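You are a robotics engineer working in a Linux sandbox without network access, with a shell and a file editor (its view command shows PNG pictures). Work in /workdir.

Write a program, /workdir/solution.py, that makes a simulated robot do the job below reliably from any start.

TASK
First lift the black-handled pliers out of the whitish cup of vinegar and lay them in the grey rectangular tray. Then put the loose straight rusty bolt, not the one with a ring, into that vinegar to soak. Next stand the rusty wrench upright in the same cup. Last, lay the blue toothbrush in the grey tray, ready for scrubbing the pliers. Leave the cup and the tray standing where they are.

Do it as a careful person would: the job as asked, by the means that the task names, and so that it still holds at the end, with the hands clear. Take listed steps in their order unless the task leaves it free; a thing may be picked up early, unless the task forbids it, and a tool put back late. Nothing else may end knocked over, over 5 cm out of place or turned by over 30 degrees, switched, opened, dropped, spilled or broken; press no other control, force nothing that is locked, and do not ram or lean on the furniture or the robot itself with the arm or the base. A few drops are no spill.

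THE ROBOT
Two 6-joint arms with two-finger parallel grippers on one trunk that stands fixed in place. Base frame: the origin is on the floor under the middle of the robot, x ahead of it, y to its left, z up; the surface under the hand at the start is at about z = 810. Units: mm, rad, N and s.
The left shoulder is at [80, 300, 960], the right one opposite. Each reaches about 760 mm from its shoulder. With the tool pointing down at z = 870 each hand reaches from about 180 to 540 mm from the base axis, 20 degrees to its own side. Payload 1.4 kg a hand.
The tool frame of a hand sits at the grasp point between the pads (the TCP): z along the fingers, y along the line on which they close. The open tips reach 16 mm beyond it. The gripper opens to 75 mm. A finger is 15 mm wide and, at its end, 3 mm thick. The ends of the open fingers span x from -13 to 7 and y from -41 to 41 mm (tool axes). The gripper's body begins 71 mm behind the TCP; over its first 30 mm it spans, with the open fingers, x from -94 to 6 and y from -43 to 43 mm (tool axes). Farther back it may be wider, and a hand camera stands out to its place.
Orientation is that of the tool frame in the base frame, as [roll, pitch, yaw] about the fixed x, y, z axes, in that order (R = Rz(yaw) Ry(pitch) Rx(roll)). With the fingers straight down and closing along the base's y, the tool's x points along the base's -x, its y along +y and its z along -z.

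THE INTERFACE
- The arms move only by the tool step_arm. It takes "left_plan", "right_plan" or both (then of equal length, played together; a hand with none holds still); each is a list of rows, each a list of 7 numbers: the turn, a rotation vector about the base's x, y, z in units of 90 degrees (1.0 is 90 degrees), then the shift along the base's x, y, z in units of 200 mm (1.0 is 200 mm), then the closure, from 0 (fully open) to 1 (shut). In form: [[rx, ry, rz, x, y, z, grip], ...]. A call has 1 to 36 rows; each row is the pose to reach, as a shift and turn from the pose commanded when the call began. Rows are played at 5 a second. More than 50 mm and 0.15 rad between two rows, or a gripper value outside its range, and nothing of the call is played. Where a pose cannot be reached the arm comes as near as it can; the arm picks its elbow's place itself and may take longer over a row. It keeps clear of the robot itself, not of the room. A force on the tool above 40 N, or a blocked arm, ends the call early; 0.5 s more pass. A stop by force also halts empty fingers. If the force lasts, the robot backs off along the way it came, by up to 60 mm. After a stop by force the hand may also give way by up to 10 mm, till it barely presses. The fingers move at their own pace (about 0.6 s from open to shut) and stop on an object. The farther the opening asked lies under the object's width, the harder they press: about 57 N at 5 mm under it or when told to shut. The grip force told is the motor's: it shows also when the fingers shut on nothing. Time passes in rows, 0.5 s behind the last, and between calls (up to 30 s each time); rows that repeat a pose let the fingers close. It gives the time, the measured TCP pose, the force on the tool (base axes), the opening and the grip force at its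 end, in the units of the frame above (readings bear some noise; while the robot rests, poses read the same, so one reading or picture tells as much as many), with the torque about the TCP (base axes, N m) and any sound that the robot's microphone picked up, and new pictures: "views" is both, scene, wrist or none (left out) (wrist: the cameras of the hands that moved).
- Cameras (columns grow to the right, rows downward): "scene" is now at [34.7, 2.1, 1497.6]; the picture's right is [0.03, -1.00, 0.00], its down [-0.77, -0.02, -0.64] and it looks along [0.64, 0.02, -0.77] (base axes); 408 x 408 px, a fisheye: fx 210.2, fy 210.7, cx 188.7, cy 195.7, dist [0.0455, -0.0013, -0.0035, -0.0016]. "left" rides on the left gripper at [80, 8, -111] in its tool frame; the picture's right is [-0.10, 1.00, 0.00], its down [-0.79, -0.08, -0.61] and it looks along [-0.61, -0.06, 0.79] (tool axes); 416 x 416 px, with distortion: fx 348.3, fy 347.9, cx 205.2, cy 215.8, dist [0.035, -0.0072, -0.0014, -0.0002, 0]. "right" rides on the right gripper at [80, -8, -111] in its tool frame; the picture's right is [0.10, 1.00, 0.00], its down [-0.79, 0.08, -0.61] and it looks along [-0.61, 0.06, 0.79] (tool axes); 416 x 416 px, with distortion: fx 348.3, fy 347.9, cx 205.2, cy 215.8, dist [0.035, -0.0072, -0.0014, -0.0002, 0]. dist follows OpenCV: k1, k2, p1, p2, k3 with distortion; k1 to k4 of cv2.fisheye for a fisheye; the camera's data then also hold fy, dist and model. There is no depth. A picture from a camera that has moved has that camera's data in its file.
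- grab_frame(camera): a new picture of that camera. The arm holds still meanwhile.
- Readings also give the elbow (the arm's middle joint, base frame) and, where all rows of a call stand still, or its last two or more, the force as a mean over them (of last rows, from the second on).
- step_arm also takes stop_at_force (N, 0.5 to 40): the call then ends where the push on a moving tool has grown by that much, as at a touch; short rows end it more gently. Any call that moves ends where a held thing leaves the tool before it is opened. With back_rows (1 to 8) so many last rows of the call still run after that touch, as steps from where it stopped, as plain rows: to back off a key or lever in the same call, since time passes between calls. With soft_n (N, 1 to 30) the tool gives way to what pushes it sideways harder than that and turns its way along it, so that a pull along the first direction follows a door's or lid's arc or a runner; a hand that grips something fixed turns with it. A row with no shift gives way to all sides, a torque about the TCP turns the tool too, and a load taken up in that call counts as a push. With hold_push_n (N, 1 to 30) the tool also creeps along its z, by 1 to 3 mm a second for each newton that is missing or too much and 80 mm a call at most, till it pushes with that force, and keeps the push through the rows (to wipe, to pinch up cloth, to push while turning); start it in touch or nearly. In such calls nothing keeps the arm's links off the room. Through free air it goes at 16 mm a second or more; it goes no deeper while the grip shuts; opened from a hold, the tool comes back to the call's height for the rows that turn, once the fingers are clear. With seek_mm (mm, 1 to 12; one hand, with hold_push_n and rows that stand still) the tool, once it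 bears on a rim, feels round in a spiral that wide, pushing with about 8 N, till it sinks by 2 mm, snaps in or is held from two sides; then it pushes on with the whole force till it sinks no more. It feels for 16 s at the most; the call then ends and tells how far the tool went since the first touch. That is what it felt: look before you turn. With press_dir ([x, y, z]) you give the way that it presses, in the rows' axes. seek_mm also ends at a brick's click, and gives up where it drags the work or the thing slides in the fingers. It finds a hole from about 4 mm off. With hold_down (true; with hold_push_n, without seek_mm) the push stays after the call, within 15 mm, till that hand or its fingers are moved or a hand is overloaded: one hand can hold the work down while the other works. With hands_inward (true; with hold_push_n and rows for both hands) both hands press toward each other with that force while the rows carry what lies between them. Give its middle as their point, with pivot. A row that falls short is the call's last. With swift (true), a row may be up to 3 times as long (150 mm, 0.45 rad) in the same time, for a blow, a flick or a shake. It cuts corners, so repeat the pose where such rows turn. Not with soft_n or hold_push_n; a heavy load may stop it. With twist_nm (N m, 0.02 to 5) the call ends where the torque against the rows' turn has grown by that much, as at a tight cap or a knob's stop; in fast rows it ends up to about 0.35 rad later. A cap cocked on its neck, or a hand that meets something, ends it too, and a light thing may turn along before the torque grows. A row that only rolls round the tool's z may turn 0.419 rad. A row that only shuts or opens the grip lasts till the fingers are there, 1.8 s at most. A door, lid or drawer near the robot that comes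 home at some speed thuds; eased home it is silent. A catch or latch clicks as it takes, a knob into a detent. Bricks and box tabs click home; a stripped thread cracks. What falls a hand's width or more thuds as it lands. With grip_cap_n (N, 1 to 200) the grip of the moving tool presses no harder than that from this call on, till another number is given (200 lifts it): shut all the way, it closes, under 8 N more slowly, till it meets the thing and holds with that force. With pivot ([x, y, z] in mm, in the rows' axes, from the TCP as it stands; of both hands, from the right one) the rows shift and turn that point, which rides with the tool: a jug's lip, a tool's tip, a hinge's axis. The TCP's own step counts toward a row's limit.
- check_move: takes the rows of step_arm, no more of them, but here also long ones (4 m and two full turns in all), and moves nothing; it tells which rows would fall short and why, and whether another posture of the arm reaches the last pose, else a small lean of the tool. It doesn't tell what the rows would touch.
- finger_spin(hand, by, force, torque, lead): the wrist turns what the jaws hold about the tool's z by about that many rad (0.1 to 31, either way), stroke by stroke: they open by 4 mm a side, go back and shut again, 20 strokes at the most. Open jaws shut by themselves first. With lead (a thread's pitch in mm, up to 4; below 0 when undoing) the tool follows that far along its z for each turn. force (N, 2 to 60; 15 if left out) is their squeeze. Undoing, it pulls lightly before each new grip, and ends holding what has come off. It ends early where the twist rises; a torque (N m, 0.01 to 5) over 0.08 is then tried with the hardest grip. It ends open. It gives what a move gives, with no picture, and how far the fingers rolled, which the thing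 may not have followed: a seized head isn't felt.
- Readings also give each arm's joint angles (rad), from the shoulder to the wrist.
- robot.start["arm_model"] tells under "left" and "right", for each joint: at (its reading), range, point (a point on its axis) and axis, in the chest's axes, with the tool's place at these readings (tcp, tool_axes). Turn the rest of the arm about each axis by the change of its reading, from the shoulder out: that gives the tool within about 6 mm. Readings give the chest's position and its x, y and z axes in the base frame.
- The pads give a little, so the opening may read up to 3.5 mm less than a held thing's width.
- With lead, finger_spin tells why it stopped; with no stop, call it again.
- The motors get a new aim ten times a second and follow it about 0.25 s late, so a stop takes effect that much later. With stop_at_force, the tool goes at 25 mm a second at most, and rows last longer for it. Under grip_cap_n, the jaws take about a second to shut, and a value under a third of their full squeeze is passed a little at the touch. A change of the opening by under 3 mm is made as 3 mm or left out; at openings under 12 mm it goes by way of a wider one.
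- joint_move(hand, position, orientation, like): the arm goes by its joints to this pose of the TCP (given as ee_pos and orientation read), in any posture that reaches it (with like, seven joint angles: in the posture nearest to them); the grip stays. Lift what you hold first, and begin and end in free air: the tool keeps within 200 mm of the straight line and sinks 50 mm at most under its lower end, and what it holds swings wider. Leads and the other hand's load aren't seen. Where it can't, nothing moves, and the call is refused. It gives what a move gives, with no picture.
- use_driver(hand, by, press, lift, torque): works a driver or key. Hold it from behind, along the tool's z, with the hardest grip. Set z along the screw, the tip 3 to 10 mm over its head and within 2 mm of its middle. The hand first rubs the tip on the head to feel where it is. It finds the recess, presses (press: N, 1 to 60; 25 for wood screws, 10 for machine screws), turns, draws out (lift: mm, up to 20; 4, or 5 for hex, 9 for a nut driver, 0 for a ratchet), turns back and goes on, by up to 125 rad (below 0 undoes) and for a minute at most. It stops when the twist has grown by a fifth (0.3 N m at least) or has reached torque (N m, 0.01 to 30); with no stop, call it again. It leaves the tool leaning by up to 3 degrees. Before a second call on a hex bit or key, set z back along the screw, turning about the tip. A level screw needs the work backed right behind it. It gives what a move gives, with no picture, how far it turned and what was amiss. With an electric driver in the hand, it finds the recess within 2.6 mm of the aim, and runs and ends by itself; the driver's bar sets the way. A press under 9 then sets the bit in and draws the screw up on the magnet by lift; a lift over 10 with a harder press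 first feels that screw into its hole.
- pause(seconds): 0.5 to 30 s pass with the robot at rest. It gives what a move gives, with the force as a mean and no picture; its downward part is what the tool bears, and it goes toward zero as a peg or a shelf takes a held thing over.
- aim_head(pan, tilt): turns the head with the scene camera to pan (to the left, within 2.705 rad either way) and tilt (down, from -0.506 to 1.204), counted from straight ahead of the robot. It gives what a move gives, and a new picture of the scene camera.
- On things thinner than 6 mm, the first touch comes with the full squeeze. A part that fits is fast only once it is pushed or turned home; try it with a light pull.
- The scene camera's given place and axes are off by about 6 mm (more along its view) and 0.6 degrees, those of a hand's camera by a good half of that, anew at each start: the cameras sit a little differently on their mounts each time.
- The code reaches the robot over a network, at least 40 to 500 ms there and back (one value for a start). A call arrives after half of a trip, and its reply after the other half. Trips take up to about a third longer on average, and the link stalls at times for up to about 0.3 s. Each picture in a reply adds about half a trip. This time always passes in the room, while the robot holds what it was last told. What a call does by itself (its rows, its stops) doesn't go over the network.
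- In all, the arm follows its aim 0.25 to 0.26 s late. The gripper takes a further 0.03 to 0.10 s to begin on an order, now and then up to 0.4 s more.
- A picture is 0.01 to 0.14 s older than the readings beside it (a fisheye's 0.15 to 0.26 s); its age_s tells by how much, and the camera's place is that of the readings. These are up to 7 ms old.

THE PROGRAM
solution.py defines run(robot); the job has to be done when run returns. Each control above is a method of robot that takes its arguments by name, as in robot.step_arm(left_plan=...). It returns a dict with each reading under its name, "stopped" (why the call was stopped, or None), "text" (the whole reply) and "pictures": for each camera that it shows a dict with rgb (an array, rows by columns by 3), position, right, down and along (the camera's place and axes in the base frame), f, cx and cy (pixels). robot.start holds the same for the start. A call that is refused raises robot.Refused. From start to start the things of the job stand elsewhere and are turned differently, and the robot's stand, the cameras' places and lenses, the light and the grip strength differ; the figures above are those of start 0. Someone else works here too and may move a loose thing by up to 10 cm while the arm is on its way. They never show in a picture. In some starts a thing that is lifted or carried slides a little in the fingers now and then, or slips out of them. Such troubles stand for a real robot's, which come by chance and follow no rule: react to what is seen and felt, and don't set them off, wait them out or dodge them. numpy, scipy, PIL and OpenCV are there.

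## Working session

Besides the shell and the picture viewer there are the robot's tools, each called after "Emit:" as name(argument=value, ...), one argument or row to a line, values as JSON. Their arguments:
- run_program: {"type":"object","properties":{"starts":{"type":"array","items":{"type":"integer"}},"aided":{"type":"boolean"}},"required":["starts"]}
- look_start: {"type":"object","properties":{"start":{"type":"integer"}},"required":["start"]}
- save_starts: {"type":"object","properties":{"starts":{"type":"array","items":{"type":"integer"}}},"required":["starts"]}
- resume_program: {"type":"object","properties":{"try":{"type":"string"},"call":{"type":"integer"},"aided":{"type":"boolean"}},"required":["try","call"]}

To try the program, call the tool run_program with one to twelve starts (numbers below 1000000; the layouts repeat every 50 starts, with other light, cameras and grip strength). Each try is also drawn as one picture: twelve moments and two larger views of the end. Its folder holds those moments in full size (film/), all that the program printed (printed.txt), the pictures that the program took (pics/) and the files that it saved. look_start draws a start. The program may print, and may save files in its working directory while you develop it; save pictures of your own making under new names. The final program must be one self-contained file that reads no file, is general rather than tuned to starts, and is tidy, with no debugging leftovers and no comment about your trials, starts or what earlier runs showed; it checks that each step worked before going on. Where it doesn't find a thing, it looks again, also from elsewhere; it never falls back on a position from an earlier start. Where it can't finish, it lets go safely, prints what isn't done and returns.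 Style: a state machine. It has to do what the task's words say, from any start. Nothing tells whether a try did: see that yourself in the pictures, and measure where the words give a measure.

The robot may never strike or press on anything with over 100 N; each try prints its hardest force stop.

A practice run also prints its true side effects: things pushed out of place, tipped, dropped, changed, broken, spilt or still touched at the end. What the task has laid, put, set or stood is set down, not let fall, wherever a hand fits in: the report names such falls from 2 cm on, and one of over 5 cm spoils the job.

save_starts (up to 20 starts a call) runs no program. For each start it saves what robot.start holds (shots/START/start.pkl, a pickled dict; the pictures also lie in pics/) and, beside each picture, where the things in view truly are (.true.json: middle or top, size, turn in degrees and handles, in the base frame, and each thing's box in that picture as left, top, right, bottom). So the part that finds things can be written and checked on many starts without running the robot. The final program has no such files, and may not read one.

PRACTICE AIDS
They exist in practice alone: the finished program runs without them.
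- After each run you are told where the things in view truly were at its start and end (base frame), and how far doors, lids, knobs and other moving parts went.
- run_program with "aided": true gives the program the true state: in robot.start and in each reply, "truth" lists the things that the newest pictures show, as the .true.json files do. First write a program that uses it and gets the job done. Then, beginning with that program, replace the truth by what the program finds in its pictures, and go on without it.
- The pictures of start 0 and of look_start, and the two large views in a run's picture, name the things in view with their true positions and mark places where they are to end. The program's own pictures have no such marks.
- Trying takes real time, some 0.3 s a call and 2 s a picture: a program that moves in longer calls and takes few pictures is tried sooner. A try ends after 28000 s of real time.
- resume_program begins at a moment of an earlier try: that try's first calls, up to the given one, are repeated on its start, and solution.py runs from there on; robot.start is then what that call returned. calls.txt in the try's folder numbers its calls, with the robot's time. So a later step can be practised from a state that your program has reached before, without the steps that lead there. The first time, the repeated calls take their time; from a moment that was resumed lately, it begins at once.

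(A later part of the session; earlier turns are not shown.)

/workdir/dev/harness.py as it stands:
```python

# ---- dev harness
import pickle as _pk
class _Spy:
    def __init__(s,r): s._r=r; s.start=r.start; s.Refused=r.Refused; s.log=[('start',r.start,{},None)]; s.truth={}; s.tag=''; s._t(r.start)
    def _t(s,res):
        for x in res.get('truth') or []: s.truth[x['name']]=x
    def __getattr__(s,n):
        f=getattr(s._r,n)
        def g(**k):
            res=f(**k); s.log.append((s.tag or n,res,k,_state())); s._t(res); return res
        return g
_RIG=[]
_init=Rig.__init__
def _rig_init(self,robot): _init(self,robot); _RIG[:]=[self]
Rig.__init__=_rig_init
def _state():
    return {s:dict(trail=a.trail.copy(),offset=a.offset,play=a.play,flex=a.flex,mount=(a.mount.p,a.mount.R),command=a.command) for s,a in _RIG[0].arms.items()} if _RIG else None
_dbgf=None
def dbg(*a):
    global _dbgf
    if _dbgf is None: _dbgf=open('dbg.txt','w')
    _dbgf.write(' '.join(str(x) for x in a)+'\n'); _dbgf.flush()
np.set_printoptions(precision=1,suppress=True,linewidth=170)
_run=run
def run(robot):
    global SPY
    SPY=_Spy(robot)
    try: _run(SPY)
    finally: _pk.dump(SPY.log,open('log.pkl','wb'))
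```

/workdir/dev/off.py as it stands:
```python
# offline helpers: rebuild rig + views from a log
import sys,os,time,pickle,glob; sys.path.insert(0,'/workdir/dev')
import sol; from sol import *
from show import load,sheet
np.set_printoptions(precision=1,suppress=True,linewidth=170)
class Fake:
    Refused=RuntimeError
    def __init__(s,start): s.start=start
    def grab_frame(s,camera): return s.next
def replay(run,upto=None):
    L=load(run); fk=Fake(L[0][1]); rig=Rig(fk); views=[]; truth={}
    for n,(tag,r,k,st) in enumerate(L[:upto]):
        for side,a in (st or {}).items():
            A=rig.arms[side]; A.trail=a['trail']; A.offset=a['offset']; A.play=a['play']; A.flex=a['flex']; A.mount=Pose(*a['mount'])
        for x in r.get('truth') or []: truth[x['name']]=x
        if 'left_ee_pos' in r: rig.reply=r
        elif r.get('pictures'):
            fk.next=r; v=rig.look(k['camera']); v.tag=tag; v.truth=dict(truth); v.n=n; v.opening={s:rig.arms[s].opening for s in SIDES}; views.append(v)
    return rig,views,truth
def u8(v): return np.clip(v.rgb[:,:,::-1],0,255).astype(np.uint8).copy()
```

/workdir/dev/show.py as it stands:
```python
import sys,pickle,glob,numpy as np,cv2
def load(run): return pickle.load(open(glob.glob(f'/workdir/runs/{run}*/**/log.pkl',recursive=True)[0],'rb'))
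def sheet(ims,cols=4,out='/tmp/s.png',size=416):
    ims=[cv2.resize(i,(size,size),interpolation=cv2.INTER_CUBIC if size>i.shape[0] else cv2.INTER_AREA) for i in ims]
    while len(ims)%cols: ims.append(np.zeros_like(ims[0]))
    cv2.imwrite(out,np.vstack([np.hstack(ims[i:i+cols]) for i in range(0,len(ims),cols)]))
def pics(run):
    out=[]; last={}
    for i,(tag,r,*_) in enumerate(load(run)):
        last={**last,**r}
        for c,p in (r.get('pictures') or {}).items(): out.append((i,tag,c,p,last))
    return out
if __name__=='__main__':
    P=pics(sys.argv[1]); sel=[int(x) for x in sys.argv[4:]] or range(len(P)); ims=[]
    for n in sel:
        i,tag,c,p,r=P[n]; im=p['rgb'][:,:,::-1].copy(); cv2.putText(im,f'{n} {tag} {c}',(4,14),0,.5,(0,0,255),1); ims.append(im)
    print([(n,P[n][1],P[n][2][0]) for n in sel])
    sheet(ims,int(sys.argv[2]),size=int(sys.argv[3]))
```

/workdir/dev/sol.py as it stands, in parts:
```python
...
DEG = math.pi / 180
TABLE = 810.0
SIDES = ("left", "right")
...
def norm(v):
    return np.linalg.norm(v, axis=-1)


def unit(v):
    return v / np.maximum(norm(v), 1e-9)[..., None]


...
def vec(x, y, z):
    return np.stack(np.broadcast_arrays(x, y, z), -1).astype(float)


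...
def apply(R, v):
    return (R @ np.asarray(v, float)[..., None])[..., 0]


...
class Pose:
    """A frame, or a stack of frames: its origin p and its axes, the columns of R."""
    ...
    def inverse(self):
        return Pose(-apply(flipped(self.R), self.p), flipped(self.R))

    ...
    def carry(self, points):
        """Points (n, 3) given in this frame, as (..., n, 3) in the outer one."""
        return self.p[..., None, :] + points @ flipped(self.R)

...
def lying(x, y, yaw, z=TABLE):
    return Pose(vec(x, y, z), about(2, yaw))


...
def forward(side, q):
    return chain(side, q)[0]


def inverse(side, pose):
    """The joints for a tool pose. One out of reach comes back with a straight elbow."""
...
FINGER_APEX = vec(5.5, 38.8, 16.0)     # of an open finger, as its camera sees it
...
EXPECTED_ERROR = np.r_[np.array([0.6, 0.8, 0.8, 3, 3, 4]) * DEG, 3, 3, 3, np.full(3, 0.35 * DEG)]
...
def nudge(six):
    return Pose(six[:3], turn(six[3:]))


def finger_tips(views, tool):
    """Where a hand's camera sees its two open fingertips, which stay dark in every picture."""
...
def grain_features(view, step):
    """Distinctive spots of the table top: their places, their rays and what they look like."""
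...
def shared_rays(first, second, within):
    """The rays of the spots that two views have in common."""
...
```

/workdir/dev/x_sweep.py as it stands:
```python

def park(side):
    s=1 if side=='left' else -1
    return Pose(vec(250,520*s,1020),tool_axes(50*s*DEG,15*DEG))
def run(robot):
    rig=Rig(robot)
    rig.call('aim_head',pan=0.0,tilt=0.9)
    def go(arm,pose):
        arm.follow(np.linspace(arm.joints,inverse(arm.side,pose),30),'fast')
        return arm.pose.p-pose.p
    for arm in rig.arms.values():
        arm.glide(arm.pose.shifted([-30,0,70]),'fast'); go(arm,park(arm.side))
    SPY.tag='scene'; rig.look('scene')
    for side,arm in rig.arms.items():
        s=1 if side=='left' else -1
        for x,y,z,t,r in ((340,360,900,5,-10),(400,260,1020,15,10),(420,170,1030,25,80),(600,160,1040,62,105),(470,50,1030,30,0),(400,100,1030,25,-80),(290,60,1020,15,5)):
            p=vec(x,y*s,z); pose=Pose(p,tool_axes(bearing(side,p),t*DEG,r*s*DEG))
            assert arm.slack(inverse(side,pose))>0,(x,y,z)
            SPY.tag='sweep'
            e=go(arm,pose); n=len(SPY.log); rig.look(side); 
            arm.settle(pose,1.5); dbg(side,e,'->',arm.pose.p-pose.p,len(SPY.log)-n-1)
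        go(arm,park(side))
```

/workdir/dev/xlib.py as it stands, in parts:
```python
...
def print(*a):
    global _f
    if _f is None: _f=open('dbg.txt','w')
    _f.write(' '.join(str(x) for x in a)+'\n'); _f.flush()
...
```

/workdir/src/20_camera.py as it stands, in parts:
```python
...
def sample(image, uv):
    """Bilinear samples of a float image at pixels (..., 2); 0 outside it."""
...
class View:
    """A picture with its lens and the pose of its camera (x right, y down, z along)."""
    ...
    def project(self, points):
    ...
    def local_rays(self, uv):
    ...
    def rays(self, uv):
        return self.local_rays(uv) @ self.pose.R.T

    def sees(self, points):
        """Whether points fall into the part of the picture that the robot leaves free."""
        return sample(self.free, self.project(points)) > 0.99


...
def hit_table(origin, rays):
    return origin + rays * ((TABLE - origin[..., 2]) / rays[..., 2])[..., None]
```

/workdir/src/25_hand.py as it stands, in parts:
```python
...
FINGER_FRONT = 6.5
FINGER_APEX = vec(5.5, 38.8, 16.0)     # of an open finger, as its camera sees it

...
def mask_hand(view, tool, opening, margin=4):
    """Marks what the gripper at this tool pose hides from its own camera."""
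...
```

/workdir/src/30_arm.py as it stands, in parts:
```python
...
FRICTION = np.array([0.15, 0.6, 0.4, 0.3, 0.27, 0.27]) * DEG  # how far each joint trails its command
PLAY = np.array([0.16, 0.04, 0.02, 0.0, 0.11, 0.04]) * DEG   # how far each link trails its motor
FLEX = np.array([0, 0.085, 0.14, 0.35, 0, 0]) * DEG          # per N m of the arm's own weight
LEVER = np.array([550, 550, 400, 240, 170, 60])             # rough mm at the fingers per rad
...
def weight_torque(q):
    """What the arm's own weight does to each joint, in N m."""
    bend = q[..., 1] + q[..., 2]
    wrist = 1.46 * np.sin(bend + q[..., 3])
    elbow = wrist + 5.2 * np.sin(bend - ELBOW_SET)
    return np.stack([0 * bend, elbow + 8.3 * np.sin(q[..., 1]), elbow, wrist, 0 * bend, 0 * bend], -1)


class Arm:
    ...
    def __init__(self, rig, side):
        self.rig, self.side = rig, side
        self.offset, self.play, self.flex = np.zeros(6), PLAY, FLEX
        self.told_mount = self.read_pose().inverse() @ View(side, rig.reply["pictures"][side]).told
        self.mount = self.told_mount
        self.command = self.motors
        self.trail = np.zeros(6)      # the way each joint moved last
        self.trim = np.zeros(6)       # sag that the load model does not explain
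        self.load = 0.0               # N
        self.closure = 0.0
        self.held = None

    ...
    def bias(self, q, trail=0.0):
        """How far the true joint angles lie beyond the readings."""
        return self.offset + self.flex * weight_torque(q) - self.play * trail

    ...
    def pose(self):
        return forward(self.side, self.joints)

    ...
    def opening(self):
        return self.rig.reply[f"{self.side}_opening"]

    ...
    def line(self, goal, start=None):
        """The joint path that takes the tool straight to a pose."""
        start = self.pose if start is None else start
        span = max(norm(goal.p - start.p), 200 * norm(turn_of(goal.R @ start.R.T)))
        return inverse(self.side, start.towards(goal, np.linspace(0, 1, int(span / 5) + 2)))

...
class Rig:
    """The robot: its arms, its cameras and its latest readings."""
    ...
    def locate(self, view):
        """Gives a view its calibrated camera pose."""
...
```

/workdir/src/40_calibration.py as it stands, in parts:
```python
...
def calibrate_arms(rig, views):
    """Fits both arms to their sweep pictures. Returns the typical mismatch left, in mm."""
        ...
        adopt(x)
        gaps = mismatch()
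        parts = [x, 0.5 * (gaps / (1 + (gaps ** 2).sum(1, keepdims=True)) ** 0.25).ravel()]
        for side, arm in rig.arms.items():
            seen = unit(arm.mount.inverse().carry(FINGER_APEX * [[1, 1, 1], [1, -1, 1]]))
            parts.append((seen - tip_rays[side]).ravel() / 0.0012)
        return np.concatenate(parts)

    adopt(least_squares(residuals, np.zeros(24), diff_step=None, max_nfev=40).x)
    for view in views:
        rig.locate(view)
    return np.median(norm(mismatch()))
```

Emit:
run_program(
  starts=[1,3,4,5,9,13,17,20,23,27,31,33],
  aided=true,
)

```text
start 1: the program ran to its end; ended at 77 s after 48 calls; force stops 0; side effects: none; picture: runs/011_start1/film.png
truly, at the start (base frame, mm): long-nose pliers middle [623.0, 54.0, 889.0], turned -155.0 degrees; soaking tray middle [541.0, -190.0, 832.0], turned 10.0 degrees; coach bolt middle [495.0, -2.0, 822.0], turned -173.0 degrees; fish print cup middle [612.0, 60.0, 877.0], turned -90.0 degrees; old wrench middle [533.0, 209.0, 814.0], turned -4.0 degrees; blue toothbrush middle [529.0, -366.0, 818.0], turned -153.0 degrees; pliers handle middle [614.0, 78.0, 893.0], turned to -0.0 degrees (shut 0.0, open 42.0); green toothbrush middle [590.0, -600.0, 818.0], turned -70.0 degrees; rinse cup middle [842.0, -250.0, 877.0], turned -60.0 degrees; plain cup middle [832.0, 400.0, 877.0], turned -90.0 degrees
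truly, at the end (base frame, mm): long-nose pliers middle [623.0, 54.0, 889.0], turned -155.0 degrees; soaking tray middle [541.0, -190.0, 832.0], turned 10.0 degrees; coach bolt middle [495.0, -2.0, 822.0], turned -173.0 degrees; fish print cup middle [612.0, 60.0, 877.0], turned -90.0 degrees; old wrench middle [533.0, 209.0, 814.0], turned -4.0 degrees; blue toothbrush middle [529.0, -366.0, 818.0], turned -153.0 degrees; green toothbrush middle [590.0, -600.0, 818.0], turned -70.0 degrees
truly, parts that move: pliers handle turns from 0 (shut) to 42 (open) degrees: -0 at the start, -0 to -0 on the way, -0 at the end

start 3: the program ran to its end; ended at 87 s after 57 calls; force stops 0; side effects: none; picture: runs/011_start3/film.png
truly, at the start (base frame, mm): long-nose pliers middle [591.0, 117.0, 889.0], turned -155.0 degrees; soaking tray middle [601.0, -127.0, 832.0], turned 85.0 degrees; coach bolt middle [313.0, -120.0, 822.0], turned 38.0 degrees; fish print cup middle [580.0, 123.0, 877.0], turned -90.0 degrees; old wrench middle [522.0, 286.0, 814.0], turned -22.0 degrees; blue toothbrush middle [408.0, -252.0, 818.0], turned 3.0 degrees; pliers handle middle [582.0, 141.0, 893.0], turned to -0.0 degrees (shut 0.0, open 42.0); eye bolt middle [620.0, 413.0, 814.0], turned -60.0 degrees; green toothbrush middle [590.0, -500.0, 818.0], turned -70.0 degrees; dry leaf scrap middle [727.0, 275.0, 811.0], turned -90.0 degrees; hinge middle [633.0, 539.0, 813.0], turned -15.0 degrees; rinse cup middle [810.0, -187.0, 877.0], turned -60.0 degrees; plain cup middle [800.0, 463.0, 877.0], turned -90.0 degrees
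truly, at the end (base frame, mm): long-nose pliers middle [591.0, 117.0, 889.0], turned -155.0 degrees; soaking tray middle [601.0, -127.0, 832.0], turned 85.0 degrees; coach bolt middle [313.0, -120.0, 822.0], turned 38.0 degrees; fish print cup middle [580.0, 123.0, 877.0], turned -90.0 degrees; old wrench middle [522.0, 286.0, 814.0], turned -22.0 degrees; blue toothbrush middle [408.0, -252.0, 818.0], turned 3.0 degrees; green toothbrush middle [590.0, -500.0, 818.0], turned -70.0 degrees; eye bolt middle [620.0, 413.0, 814.0], turned -60.0 degrees; hinge middle [633.0, 539.0, 813.0], turned -15.0 degrees
truly, parts that move: pliers handle turns from 0 (shut) to 42 (open) degrees: -0 at the start, -0 to -0 on the way, -0 at the end

start 4: the program ran to its end; ended at 85 s after 56 calls; force stops 0; side effects: none; picture: runs/011_start4/film.png
truly, at the start (base frame, mm): long-nose pliers middle [627.0, 154.0, 889.0], turned -155.0 degrees; soaking tray middle [645.0, -172.0, 832.0], turned 78.0 degrees; coach bolt middle [414.0, 90.0, 822.0], turned 41.0 degrees; fish print cup middle [616.0, 160.0, 877.0], turned -90.0 degrees; old wrench middle [405.0, 301.0, 814.0], turned -83.0 degrees; blue toothbrush middle [426.0, -134.0, 818.0], turned 114.0 degrees; pliers handle middle [618.0, 178.0, 893.0], turned to -0.0 degrees (shut 0.0, open 42.0); green toothbrush middle [590.0, -500.0, 818.0], turned -70.0 degrees
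truly, at the end (base frame, mm): long-nose pliers middle [627.0, 154.0, 889.0], turned -155.0 degrees; soaking tray middle [645.0, -172.0, 832.0], turned 78.0 degrees; coach bolt middle [414.0, 90.0, 822.0], turned 41.0 degrees; fish print cup middle [616.0, 160.0, 877.0], turned -90.0 degrees; old wrench middle [405.0, 301.0, 814.0], turned -83.0 degrees; blue toothbrush middle [426.0, -134.0, 818.0], turned 114.0 degrees; green toothbrush middle [590.0, -500.0, 818.0], turned -70.0 degrees
truly, parts that move: pliers handle turns from 0 (shut) to 42 (open) degrees: -0 at the start, -0 to -0 on the way, -0 at the end

start 5: the program ran to its end; ended at 82 s after 55 calls; force stops 0; side effects: none; picture: runs/011_start5/film.png
truly, at the start (base frame, mm): long-nose pliers middle [591.0, 79.0, 889.0], turned -155.0 degrees; soaking tray middle [606.0, -153.0, 832.0], turned 100.0 degrees; coach bolt middle [357.0, -110.0, 822.0], turned 174.0 degrees; fish print cup middle [580.0, 85.0, 877.0], turned -90.0 degrees; old wrench middle [471.0, 229.0, 814.0], turned 147.0 degrees; blue toothbrush middle [414.0, -389.0, 818.0], turned 158.0 degrees; eye bolt middle [620.0, 375.0, 814.0], turned -60.0 degrees; pliers handle middle [582.0, 103.0, 893.0], turned to -0.0 degrees (shut 0.0, open 42.0); green toothbrush middle [590.0, -500.0, 818.0], turned -70.0 degrees; dry leaf scrap middle [727.0, 275.0, 811.0], turned -90.0 degrees; rinse cup middle [810.0, -225.0, 877.0], turned -60.0 degrees; plain cup middle [800.0, 425.0, 877.0], turned -90.0 degrees
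truly, at the end (base frame, mm): long-nose pliers middle [591.0, 79.0, 889.0], turned -155.0 degrees; soaking tray middle [606.0, -153.0, 832.0], turned 100.0 degrees; coach bolt middle [357.0, -110.0, 822.0], turned 174.0 degrees; fish print cup middle [580.0, 85.0, 877.0], turned -90.0 degrees; old wrench middle [471.0, 229.0, 814.0], turned 147.0 degrees; blue toothbrush middle [414.0, -389.0, 818.0], turned 158.0 degrees; green toothbrush middle [590.0, -500.0, 818.0], turned -70.0 degrees; hinge middle [633.0, 501.0, 813.0], turned -15.0 degrees; eye bolt middle [620.0, 375.0, 814.0], turned -60.0 degrees
truly, parts that move: pliers handle turns from 0 (shut) to 42 (open) degrees: -0 at the start, -0 to -0 on the way, -0 at the end

start 9: the program ran to its end; ended at 91 s after 55 calls; force stops 0; side effects: none; picture: runs/011_start9/film.png
truly, at the start (base frame, mm): long-nose pliers middle [641.0, 201.0, 889.0], turned -155.0 degrees; soaking tray middle [660.0, 76.0, 832.0], turned 1.0 degrees; coach bolt middle [615.0, -43.0, 822.0], turned 27.0 degrees; fish print cup middle [630.0, 207.0, 877.0], turned -90.0 degrees; old wrench middle [391.0, 234.0, 814.0], turned 178.0 degrees; soak cup top [630.0, 207.0, 814.0], turned -90.0 degrees; blue toothbrush middle [548.0, -186.0, 818.0], turned -82.0 degrees; green toothbrush middle [640.0, -500.0, 818.0], turned -70.0 degrees
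truly, at the end (base frame, mm): long-nose pliers middle [641.0, 201.0, 889.0], turned -155.0 degrees; soaking tray middle [660.0, 76.0, 832.0], turned 1.0 degrees; coach bolt middle [615.0, -43.0, 822.0], turned 27.0 degrees; fish print cup middle [630.0, 207.0, 877.0], turned -90.0 degrees; old wrench middle [391.0, 234.0, 814.0], turned 178.0 degrees; blue toothbrush middle [548.0, -186.0, 818.0], turned -82.0 degrees; green toothbrush middle [640.0, -500.0, 818.0], turned -70.0 degrees
truly, parts that move: pliers handle turns from 0 (shut) to 42 (open) degrees: -0 at the start, -0 to -0 on the way, -0 at the end

start 13: the program ran to its end; ended at 96 s after 53 calls; force stops 0; side effects: none; picture: runs/011_start13/film.png
truly, at the start (base frame, mm): long-nose pliers middle [591.0, -16.0, 889.0], turned -155.0 degrees; soaking tray middle [608.0, -309.0, 832.0], turned -179.0 degrees; coach bolt middle [334.0, -207.0, 822.0], turned -125.0 degrees; fish print cup middle [580.0, -10.0, 877.0], turned -90.0 degrees; old wrench middle [382.0, -3.0, 814.0], turned -65.0 degrees; blue toothbrush middle [404.0, -520.0, 818.0], turned -42.0 degrees; eye bolt middle [620.0, 280.0, 814.0], turned -60.0 degrees; pliers handle middle [582.0, 8.0, 893.0], turned to -0.0 degrees (shut 0.0, open 42.0); green toothbrush middle [590.0, -600.0, 818.0], turned -70.0 degrees; plain cup middle [800.0, 330.0, 877.0], turned -90.0 degrees; rinse cup middle [810.0, -320.0, 877.0], turned -60.0 degrees
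truly, at the end (base frame, mm): long-nose pliers middle [591.0, -16.0, 889.0], turned -155.0 degrees; soaking tray middle [608.0, -309.0, 832.0], turned -179.0 degrees; coach bolt middle [334.0, -207.0, 822.0], turned -125.0 degrees; fish print cup middle [580.0, -10.0, 877.0], turned -90.0 degrees; old wrench middle [382.0, -3.0, 814.0], turned -65.0 degrees; soak cup top [580.0, -10.0, 814.0], turned -90.0 degrees; blue toothbrush middle [404.0, -520.0, 818.0], turned -42.0 degrees; green toothbrush middle [590.0, -600.0, 818.0], turned -70.0 degrees
truly, parts that move: pliers handle turns from 0 (shut) to 42 (open) degrees: -0 at the start, -0 to -0 on the way, -0 at the end; dial turns from 0 (shut) to 355 (open) degrees: 0 at the start, 0 to 0 on the way, 0 at the end

start 17: the program ran to its end; ended at 86 s after 49 calls; force stops 0; side effects: none; picture: runs/011_start17/film.png
truly, at the start (base frame, mm): soaking tray middle [725.0, -160.0, 832.0], turned 90.0 degrees; coach bolt middle [567.0, -5.0, 822.0], turned 93.0 degrees; fish print cup middle [723.0, 160.0, 877.0], turned -90.0 degrees; old wrench middle [464.0, 182.0, 814.0], turned -40.0 degrees; soak cup top [723.0, 160.0, 814.0], turned -90.0 degrees; blue toothbrush middle [549.0, -284.0, 818.0], turned -137.0 degrees
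truly, at the end (base frame, mm): long-nose pliers middle [734.0, 154.0, 889.0], turned -155.0 degrees; soaking tray middle [725.0, -160.0, 832.0], turned 90.0 degrees; coach bolt middle [567.0, -5.0, 822.0], turned 93.0 degrees; fish print cup middle [723.0, 160.0, 877.0], turned -90.0 degrees; old wrench middle [464.0, 182.0, 814.0], turned -40.0 degrees; soak cup top [723.0, 160.0, 814.0], turned -90.0 degrees; blue toothbrush middle [549.0, -284.0, 818.0], turned -137.0 degrees; green toothbrush middle [640.0, -500.0, 818.0], turned -70.0 degrees
truly, parts that move: pliers handle turns from 0 (shut) to 42 (open) degrees: -0 at the start, -0 to -0 on the way, -0 at the end

start 20: the program ran to its end; ended at 80 s after 42 calls; force stops 0; side effects: none; picture: runs/011_start20/film.png
truly, at the start (base frame, mm): long-nose pliers middle [591.0, -6.0, 889.0], turned -155.0 degrees; soaking tray middle [596.0, -285.0, 832.0], turned 126.0 degrees; coach bolt middle [361.0, -65.0, 822.0], turned 156.0 degrees; fish print cup middle [580.0, 0.0, 877.0], turned -90.0 degrees; old wrench middle [374.0, 118.0, 814.0], turned 132.0 degrees; blue toothbrush middle [483.0, -466.0, 818.0], turned 9.0 degrees; eye bolt middle [620.0, 290.0, 814.0], turned -60.0 degrees; pliers handle middle [582.0, 18.0, 893.0], turned to -0.0 degrees (shut 0.0, open 42.0); plain cup middle [800.0, 340.0, 877.0], turned -90.0 degrees; rinse cup middle [810.0, -310.0, 877.0], turned -60.0 degrees
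truly, at the end (base frame, mm): long-nose pliers middle [591.0, -6.0, 889.0], turned -155.0 degrees; soaking tray middle [596.0, -285.0, 832.0], turned 126.0 degrees; coach bolt middle [361.0, -65.0, 822.0], turned 156.0 degrees; fish print cup middle [580.0, 0.0, 877.0], turned -90.0 degrees; old wrench middle [374.0, 118.0, 814.0], turned 132.0 degrees; soak cup top [580.0, 0.0, 814.0], turned -90.0 degrees; blue toothbrush middle [483.0, -466.0, 818.0], turned 9.0 degrees; green toothbrush middle [590.0, -600.0, 818.0], turned -70.0 degrees; hinge middle [633.0, 416.0, 813.0], turned -15.0 degrees
truly, parts that move: pliers handle turns from 0 (shut) to 42 (open) degrees: -0 at the start, -0 to -0 on the way, -0 at the end; dial turns from 0 (shut) to 355 (open) degrees: 0 at the start, 0 to 0 on the way, 0 at the end

start 23: the program ran to its end; ended at 71 s after 44 calls; force stops 0; side effects: none; picture: runs/011_start23/film.png
truly, at the start (base frame, mm): long-nose pliers middle [530.0, 154.0, 889.0], turned -155.0 degrees; soaking tray middle [552.0, -103.0, 832.0], turned -1.0 degrees; coach bolt middle [361.0, 12.0, 822.0], turned 178.0 degrees; fish print cup middle [519.0, 160.0, 877.0], turned -90.0 degrees; old wrench middle [360.0, 133.0, 814.0], turned 111.0 degrees; blue toothbrush middle [512.0, -296.0, 818.0], turned 109.0 degrees; pliers handle middle [521.0, 178.0, 893.0], turned to -0.0 degrees (shut 0.0, open 42.0); green toothbrush middle [590.0, -500.0, 818.0], turned -70.0 degrees; hinge middle [572.0, 576.0, 813.0], turned -15.0 degrees; rinse cup middle [749.0, -150.0, 877.0], turned -60.0 degrees
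truly, at the end (base frame, mm): long-nose pliers middle [530.0, 154.0, 889.0], turned -155.0 degrees; soaking tray middle [552.0, -103.0, 832.0], turned -1.0 degrees; coach bolt middle [361.0, 12.0, 822.0], turned 178.0 degrees; fish print cup middle [519.0, 160.0, 877.0], turned -90.0 degrees; old wrench middle [360.0, 133.0, 814.0], turned 111.0 degrees; blue toothbrush middle [512.0, -296.0, 818.0], turned 109.0 degrees; eye bolt middle [559.0, 450.0, 814.0], turned -60.0 degrees; hinge middle [572.0, 576.0, 813.0], turned -15.0 degrees; green toothbrush middle [590.0, -500.0, 818.0], turned -70.0 degrees
truly, parts that move: pliers handle turns from 0 (shut) to 42 (open) degrees: -0 at the start, -0 to -0 on the way, -0 at the end

start 27: the program ran to its end; ended at 89 s after 58 calls; force stops 0; side effects: none; picture: runs/011_start27/film.png
truly, at the start (base frame, mm): long-nose pliers middle [472.0, 54.0, 889.0], turned -155.0 degrees; soaking tray middle [501.0, -159.0, 832.0], turned 97.0 degrees; coach bolt middle [312.0, -214.0, 821.0], turned -163.0 degrees; fish print cup middle [461.0, 60.0, 877.0], turned -90.0 degrees; old wrench middle [348.0, 153.0, 814.0], turned 114.0 degrees; blue toothbrush middle [350.0, -457.0, 818.0], turned -81.0 degrees; eye bolt middle [501.0, 350.0, 814.0], turned -60.0 degrees; hinge middle [514.0, 476.0, 813.0], turned -15.0 degrees; pliers handle middle [463.0, 78.0, 893.0], turned to -0.0 degrees (shut 0.0, open 42.0); rinse cup middle [691.0, -250.0, 877.0], turned -60.0 degrees; plain cup middle [681.0, 400.0, 877.0], turned -90.0 degrees
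truly, at the end (base frame, mm): long-nose pliers middle [472.0, 54.0, 889.0], turned -155.0 degrees; soaking tray middle [501.0, -159.0, 832.0], turned 97.0 degrees; coach bolt middle [312.0, -214.0, 821.0], turned -163.0 degrees; fish print cup middle [461.0, 60.0, 877.0], turned -90.0 degrees; old wrench middle [348.0, 153.0, 814.0], turned 114.0 degrees; blue toothbrush middle [350.0, -457.0, 818.0], turned -81.0 degrees; hinge middle [514.0, 476.0, 813.0], turned -15.0 degrees; eye bolt middle [501.0, 350.0, 814.0], turned -60.0 degrees; green toothbrush middle [590.0, -600.0, 818.0], turned -70.0 degrees
truly, parts that move: pliers handle turns from 0 (shut) to 42 (open) degrees: -0 at the start, -0 to -0 on the way, -0 at the end; dial turns from 0 (shut) to 355 (open) degrees: 0 at the start, 0 to 0 on the way, 0 at the end

start 31: the program ran to its end; ended at 101 s after 56 calls; force stops 0; side effects: none; picture: runs/011_start31/film.png
truly, at the start (base frame, mm): long-nose pliers middle [545.0, 154.0, 889.0], turned -155.0 degrees; soaking tray middle [563.0, -9.0, 832.0], turned 176.0 degrees; coach bolt middle [385.0, 48.0, 822.0], turned 95.0 degrees; fish print cup middle [534.0, 160.0, 877.0], turned -90.0 degrees; old wrench middle [325.0, 325.0, 814.0], turned 67.0 degrees; blue toothbrush middle [472.0, -328.0, 818.0], turned 78.0 degrees; pliers handle middle [536.0, 178.0, 893.0], turned to -0.0 degrees (shut 0.0, open 42.0); green toothbrush middle [590.0, -500.0, 818.0], turned -70.0 degrees; rinse cup middle [764.0, -150.0, 877.0], turned -60.0 degrees; plain cup middle [754.0, 500.0, 877.0], turned -90.0 degrees
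truly, at the end (base frame, mm): long-nose pliers middle [545.0, 154.0, 889.0], turned -155.0 degrees; soaking tray middle [563.0, -9.0, 832.0], turned 176.0 degrees; coach bolt middle [385.0, 48.0, 822.0], turned 95.0 degrees; fish print cup middle [534.0, 160.0, 877.0], turned -90.0 degrees; old wrench middle [325.0, 325.0, 814.0], turned 67.0 degrees; blue toothbrush middle [472.0, -328.0, 818.0], turned 78.0 degrees; eye bolt middle [574.0, 450.0, 814.0], turned -60.0 degrees; green toothbrush middle [590.0, -500.0, 818.0], turned -70.0 degrees; hinge middle [587.0, 576.0, 813.0], turned -15.0 degrees
truly, parts that move: pliers handle turns from 0 (shut) to 42 (open) degrees: -0 at the start, -0 to -0 on the way, -0 at the end

start 33: the program ran to its end; ended at 85 s after 49 calls; force stops 0; side effects: none; picture: runs/011_start33/film.png
truly, at the start (base frame, mm): soaking tray middle [642.0, -77.0, 832.0], turned 173.0 degrees; coach bolt middle [448.0, 23.0, 822.0], turned 164.0 degrees; fish print cup middle [665.0, 110.0, 877.0], turned -90.0 degrees; old wrench middle [457.0, 194.0, 814.0], turned 65.0 degrees; blue toothbrush middle [512.0, -330.0, 818.0], turned -54.0 degrees; green toothbrush middle [590.0, -550.0, 818.0], turned -70.0 degrees
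truly, at the end (base frame, mm): long-nose pliers middle [676.0, 104.0, 889.0], turned -155.0 degrees; soaking tray middle [642.0, -77.0, 832.0], turned 173.0 degrees; coach bolt middle [448.0, 23.0, 822.0], turned 164.0 degrees; fish print cup middle [665.0, 110.0, 877.0], turned -90.0 degrees; old wrench middle [457.0, 194.0, 814.0], turned 65.0 degrees; blue toothbrush middle [512.0, -330.0, 818.0], turned -54.0 degrees; green toothbrush middle [590.0, -550.0, 818.0], turned -70.0 degrees
truly, parts that move: pliers handle turns from 0 (shut) to 42 (open) degrees: -0 at the start, -0 to -0 on the way, -0 at the end
```

```bash
cd /workdir; cat > dev/calx.py <<'E'
import sys; sys.path.insert(0,'/workdir/dev')
from off import *
RUNS=['011_start%d'%i for i in (1,3,4,5,9,13,17,20,23,27,31,33)]
def data(run):
    f=f'/tmp/cal_{run}.pkl'
    if os.path.exists(f): return pickle.load(open(f,'rb'))
    rig,V,T=replay(run+'/'); views=[v for v in V if v.tag=='sweep']
    features = [grain_features(view, 1.0) for view in views]
    pairs = [(i, j, shared_rays(features[i], features[j], 70)) for i, j in itertools.combinations(range(len(views)), 2) if features[i] and features[j]]
    pairs = [(i, j, rays) for i, j, rays in pairs if rays]
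    index = np.hstack([np.repeat([[i], [j]], len(rays[0]), 1) for i, j, rays in pairs]); local = np.hstack([rays for _, _, rays in pairs])
    tips={}
    for side, arm in rig.arms.items():
        own = [view for view in views if view.name == side]
        tips[side] = own[0].local_rays(finger_tips(own, own[0].pose @ arm.mount.inverse()))
    d=dict(index=index,local=local,q=np.array([v.motors for v in views]),trail=np.array([v.trail for v in views]),side=[v.name for v in views],mount={s:a.told_mount for s,a in rig.arms.items()},tips=tips)
    pickle.dump(d,open(f,'wb')); return d
def fit(d,wp=.1,wf=.5,tipw=1):
    isl=np.array([s=='left' for s in d['side']]); n=len(isl); M={}
    def cams(x):
        p=np.zeros((n,3)); R=np.zeros((n,3,3))
        for k,s in enumerate(SIDES):
            e=x[12*k:12*k+12]*EXPECTED_ERROR; m=isl==(k==0); M[s]=d['mount'][s]@nudge(e[6:]); q=d['q'][m]
            C=forward(s,q+e[:6]+FLEX*(1+wf*x[36:42])*weight_torque(q)-(PLAY+wp*DEG*x[24+6*k:30+6*k])*d['trail'][m])@M[s]; p[m]=C.p; R[m]=C.R
        return Pose(p,R)
    def mis(x):
        C=cams(x)[d['index']]; s=hit_table(C.p,apply(C.R,d['local'])); return (s[0]-s[1])[:,:2]
    def res(x):
        gp=mis(x); parts=[x,.5*(gp/(1+(gp**2).sum(1,keepdims=True))**.25).ravel()]
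        for s in SIDES: parts.append(tipw*(unit(M[s].inverse().carry(FINGER_APEX*[[1,1,1],[1,-1,1]]))-d['tips'][s]).ravel()/.0012)
        return np.concatenate(parts)
    s=least_squares(res,np.zeros(42),max_nfev=30); x=s.x
    e=x[:24].reshape(2,12)*EXPECTED_ERROR/np.r_[[DEG]*6,1,1,1,[DEG]*3]
    return np.median(norm(mis(x))),e,(PLAY/DEG+wp*x[24:36].reshape(2,6)),(FLEX/DEG*(1+wf*x[36:42]))[1:4],s.fun[-12:].std()
if __name__=='__main__':
  E=[]
  for run in RUNS:
    d=data(run); m0=fit(d,0,0)[0]; m,e,p,f,t=fit(d); E.append(e); np.set_printoptions(precision=2)
    print(run[9:].ljust(3),'mis %.2f %.2f'%(m0,m),'play',p[0],p[1],'flex',f,'tip %.1f'%t,np.bincount(d['index'].ravel(),minlength=14).min())
  E=np.array(E); np.set_printoptions(precision=1); print(E.mean(0),E.std(0),sep='\n')
E
time python3 dev/calx.py; cat runs/011_*/dbg.txt | awk '{print $NF}' | sort | uniq -c
```

```text
     76 0
     38 1
     24 2
     16 3
     14 4Traceback (most recent call last):
  File "/workdir/dev/calx.py", line 38, in <module>
    d=data(run); m0=fit(d,0,0)[0]; m,e,p,f,t=fit(d); E.append(e); np.set_printoptions(precision=2)
  File "/workdir/dev/calx.py", line 7, in data
    rig,V,T=replay(run+'/'); views=[v for v in V if v.tag=='sweep']
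            ~~~~~~^^^^^^^^^
  File "/workdir/dev/off.py", line 11, in replay
    L=load(run); fk=Fake(L[0][1]); rig=Rig(fk); views=[]; truth={}
  File "/workdir/dev/show.py", line 2, in load
    def load(run): return pickle.load(open(glob.glob(f'/workdir/runs/{run}*/**/log.pkl',recursive=True)[0],'rb'))
                                           ~~~~~~~~~~~~~~~~~~~~~~~~~~~~~~~~~~~~~~~~~~~~~~~~~~~~~~~~~~~~^^^
IndexError: list index out of range

real	0m0.469s
user	0m0.578s
sys	0m0.054s
```

```bash
cd /workdir; ls runs/011_start1; sed -i "s|^def load(run).*|def load(run): return pickle.load(open((glob.glob(f'/workdir/runs/{run}/**/log.pkl',recursive=True) or glob.glob(f'/workdir/runs/{run}*/**/log.pkl',recursive=True))[0],'rb'))|" dev/show.py; sed -i "s|replay(run+'/')|replay(run)|" dev/calx.py; time python3 dev/calx.py
```

```text
calls.txt
dbg.txt
film
film.png
log.pkl
pics
printed.txt
solution.py
1   mis 1.37 1.11 play [ 0.17  0.04 -0.   -0.09  0.13  0.05] [ 0.12  0.04  0.04 -0.03  0.15  0.  ] flex [0.08 0.12 0.56] tip 0.6 45
3   mis 1.10 0.84 play [ 0.17  0.08  0.04 -0.05  0.16  0.02] [ 0.13  0.04  0.01 -0.04  0.11  0.06] flex [0.09 0.1  0.45] tip 0.9 37
4   mis 1.30 0.90 play [ 0.16  0.06  0.03 -0.05  0.1   0.02] [ 0.21  0.13  0.2  -0.    0.08  0.03] flex [0.12 0.09 0.56] tip 0.5 65
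5   mis 1.18 0.87 play [ 0.16  0.07  0.04 -0.03  0.14  0.08] [ 0.15  0.1   0.02 -0.1   0.08  0.05] flex [0.12 0.09 0.4 ] tip 1.1 53
9   mis 1.05 0.88 play [0.15 0.05 0.09 0.02 0.06 0.06] [ 0.17  0.17  0.08 -0.07  0.13  0.01] flex [0.08 0.06 0.54] tip 1.3 41
13  mis 1.08 0.81 play [ 0.13  0.03 -0.04 -0.11  0.13  0.05] [ 0.14  0.03  0.   -0.06  0.1   0.05] flex [0.08 0.1  0.4 ] tip 1.1 24
17  mis 0.81 0.74 play [ 0.17  0.05  0.   -0.06  0.07  0.05] [ 0.14  0.04 -0.02 -0.07  0.1   0.03] flex [0.08 0.11 0.34] tip 0.8 36
20  mis 1.25 0.97 play [ 0.17  0.11  0.06 -0.05  0.15  0.02] [0.11 0.06 0.09 0.01 0.1  0.04] flex [0.11 0.15 0.55] tip 0.6 33
23  mis 1.01 0.82 play [ 0.12  0.02  0.   -0.04  0.1   0.04] [ 0.16  0.04  0.03 -0.04  0.04  0.02] flex [0.08 0.09 0.36] tip 0.9 47
27  mis 1.24 1.05 play [0.15 0.09 0.09 0.02 0.15 0.05] [ 0.15  0.15  0.05 -0.09  0.13  0.01] flex [0.14 0.13 0.54] tip 0.4 30
31  mis 1.09 0.88 play [0.15 0.03 0.12 0.08 0.14 0.07] [ 0.15  0.05  0.01 -0.07  0.1   0.03] flex [0.09 0.13 0.39] tip 0.6 51
33  mis 1.50 1.03 play [0.2  0.11 0.21 0.07 0.14 0.06] [ 0.16  0.06  0.08 -0.02  0.07  0.03] flex [0.11 0.13 0.52] tip 0.7 81
[[-1.  -1.8  0.8 -0.8  0.3  0.4  0.   0.9  3.3 -0.2  0.1  0. ]
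 [-0.3 -1.7  0.9  0.8  0.   0.5 -0.1 -1.1  5.1 -0.2 -0.1 -0.1]]
[[1.  0.5 0.5 1.9 1.4 1.8 1.2 1.3 5.1 0.3 0.3 0.2]
 [1.  0.5 0.4 2.  1.3 2.2 1.7 2.3 4.1 0.2 0.1 0.2]]
real	2m1.321s
user	2m46.007s
sys	0m7.507s
```

```bash
cd /workdir; cat > dev/_a.py <<'E'
from off import *
R=[]
for i in range(35):
    st=pickle.load(open(f'/workdir/shots/{i}/start.pkl','rb')); rig=Rig(Fake(st))
    for s,a in rig.arms.items():
        v=View(s,st['pictures'][s]); t=finger_tips([v,v],v.pose@a.mount.inverse()); R.append((a.mount,v.local_rays(t)))
def res(x):
    return np.concatenate([(unit(m.inverse().carry(x*[[1,1,1],[1,-1,1]]))-r).ravel() for m,r in R])*150
for z in (16,14,12):
    s=least_squares(lambda x:res(np.r_[x,z]),[5,39],loss='soft_l1',f_scale=3); print(z,s.x,np.median(abs(s.fun)),(abs(s.fun).reshape(-1,6).max(1)>10).sum())
E
python3 dev/_a.py
```

```text
16 [ 6.5 39.6] 1.1776915744492538 8
14 [ 7.6 39. ] 1.181633220045406 8
12 [ 8.8 38.4] 1.2168398750262313 9
```

```bash
cd /workdir; python3 - <<'E'
p='/workdir/src/30_arm.py'; s=open(p).read()
s=s.replace("PLAY = np.array([0.16, 0.04, 0.02, 0.0, 0.11, 0.04])","PLAY = np.array([0.15, 0.06, 0.04, 0.0, 0.11, 0.04])")
s=s.replace("FLEX = np.array([0, 0.085, 0.14, 0.35, 0, 0]) * DEG         ","FLEX = np.array([0, 0.1, 0.11, 0.47, 0, 0]) * DEG           ")
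s=s.replace("self.offset, self.play, self.flex = np.zeros(6), PLAY, FLEX","self.offset = np.zeros(6)")
s=s.replace("self.flex * weight_torque(q) - self.play * trail","FLEX * weight_torque(q) - PLAY * trail")
open(p,'w').write(s)
p='/workdir/src/25_hand.py'; s=open(p).read()
s=s.replace("vec(5.5, 38.8, 16.0)","vec(6.5, 39.6, 16.0)")
open(p,'w').write(s)
p='/workdir/src/40_calibration.py'; s=open(p).read()
s=s.replace("diff_step=None, ","")
open(p,'w').write(s)
p='/workdir/dev/harness.py'; s=open(p).read()
s=s.replace("play=a.play,flex=a.flex,",""); open(p,'w').write(s)
p='/workdir/dev/off.py'; s=open(p).read()
s=s.replace(" A.play=a['play']; A.flex=a['flex'];","")
s+='''
RUNS=['011_start%d'%i for i in (1,3,4,5,9,13,17,20,23,27,31,33)]
def calibrated(run):
    rig,V,T=replay(run); f=f'/tmp/fit_{run}.pkl'
    if not os.path.exists(f):
        m=calibrate_arms(rig,[v for v in V if v.tag=='sweep']); print(run,'mis %.2f'%m,[(a.offset/DEG).round(1) for a in rig.arms.values()])
        pickle.dump({s:(a.offset,a.mount.p,a.mount.R) for s,a in rig.arms.items()},open(f,'wb'))
    for s,(o,p,R) in pickle.load(open(f,'rb')).items(): rig.arms[s].offset=o; rig.arms[s].mount=Pose(p,R)
    for v in V:
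        rig.locate(v)
        if v.name in SIDES: mask_hand(v,v.pose@rig.arms[v.name].mount.inverse(),v.opening[v.name])
    return rig,V,T
def tpose(t,z=TABLE): return lying(t['centre'][0],t['centre'][1],t['yaw']*DEG,z)
'''
open(p,'w').write(s)
E
dev/build.sh dev/x_sweep.py; cat > dev/_a.py <<'E'
from off import *
rows=[]
for run in RUNS[:6]:
    rig,V,T=calibrated(run); row=[]
    for name,z,L in (('coach bolt',817,60),('old wrench',814,100),('blue toothbrush',817,105)):
        P=tpose(T[name],z); x=np.arange(-L,L,.4); y=np.arange(-24,24,.4)
        pts=P.carry(vec(x[None],y[:,None],0).reshape(-1,3)).reshape(len(y),len(x),3)
        c=[(v.sees(pts).mean()*(v.pose.p[2]-z)/norm(v.pose.p-P.p)**2,v) for v in V if v.tag=='sweep']; v=max(c,key=lambda a:a[0])[1]
        im=np.clip(sample(v.rgb,v.project(pts)),0,255).astype(np.uint8)[:,:,::-1].copy()
        for k in range(-100,101,10):
            if abs(k)<L: cv2.line(im,(int((k+L)/.4),0),(int((k+L)/.4),5 if k%50 else 12),(0,0,255))
        im[60,::12]=(0,255,0); row.append(im)
    rows.append(np.hstack(row))
cv2.imwrite('/tmp/s.png',np.vstack(rows))
for run in RUNS[6:]: calibrated(run)
E
python3 dev/_a.py
```

```text
011_start1 mis 1.39 [array([-1.1, -1.4, -0.1, -2.2, -0.3, -1.1]), array([-0.6, -1.7,  0.7, -1.2, -1.4, -1.3])]
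011_start3 mis 1.04 [array([-1.7, -1.7,  0.2, -2.9, -1. ,  0.1]), array([-0.3, -1.8,  0.4, -0.7,  1.2,  2.5])]
011_start4 mis 1.29 [array([-1.2, -1.7,  0.6, -0.9, -0.4, -0.4]), array([-0.7, -1.2,  0.4,  1.5, -1.4,  6.4])]
011_start5 mis 1.02 [array([-1.2, -1.9,  0.6, -1.9, -1.2, -2.8]), array([-0.5, -1.5,  0.4, -0.4, -1.1,  0.6])]
011_start9 mis 1.08 [array([-3.1, -1.5, -0. , -2.7,  2.2,  1.2]), array([-2.4, -0.5,  0.2,  5.3,  1.5, -1.4])]
011_start13 mis 0.98 [array([-0.8, -1.7,  0.4, -2.7,  1.2, -1.9]), array([ 0. , -2. ,  0.9, -1.1,  2.4,  0.1])]
011_start17 mis 0.78 [array([-0.3, -1.3,  0.2,  2.2, -0. ,  1.7]), array([ 0.3, -1.8,  0.8,  1.2, -0. , -0. ])]
011_start20 mis 1.15 [array([ 0.3, -1.6,  0.9,  2. ,  0.3,  2.1]), array([ 0.8, -1.6,  0.8, -0.1, -1.2, -0.6])]
011_start23 mis 0.92 [array([-1.6, -1.9,  0.6, -0.8, -0.6, -0. ]), array([-0.3, -1.8,  0.7,  2.1,  1.4,  1.1])]
011_start27 mis 1.14 [array([-2.1, -1.7,  0.7, -0.3,  1.5,  3.9]), array([-1.4, -1.2,  0.7,  4.8,  0.1, -3.1])]
011_start31 mis 1.04 [array([-0.4, -1.8,  0.8,  1.1, -1.9, -0.7]), array([ 0.7, -1.5,  0.3,  0.4, -0.7,  1. ])]
011_start33 mis 1.44 [array([ 1. , -1.3,  0.7,  2.3,  2.7,  1.1]), array([ 1.5, -1.6,  0.6,  0.1,  0.5,  1.6])]
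```

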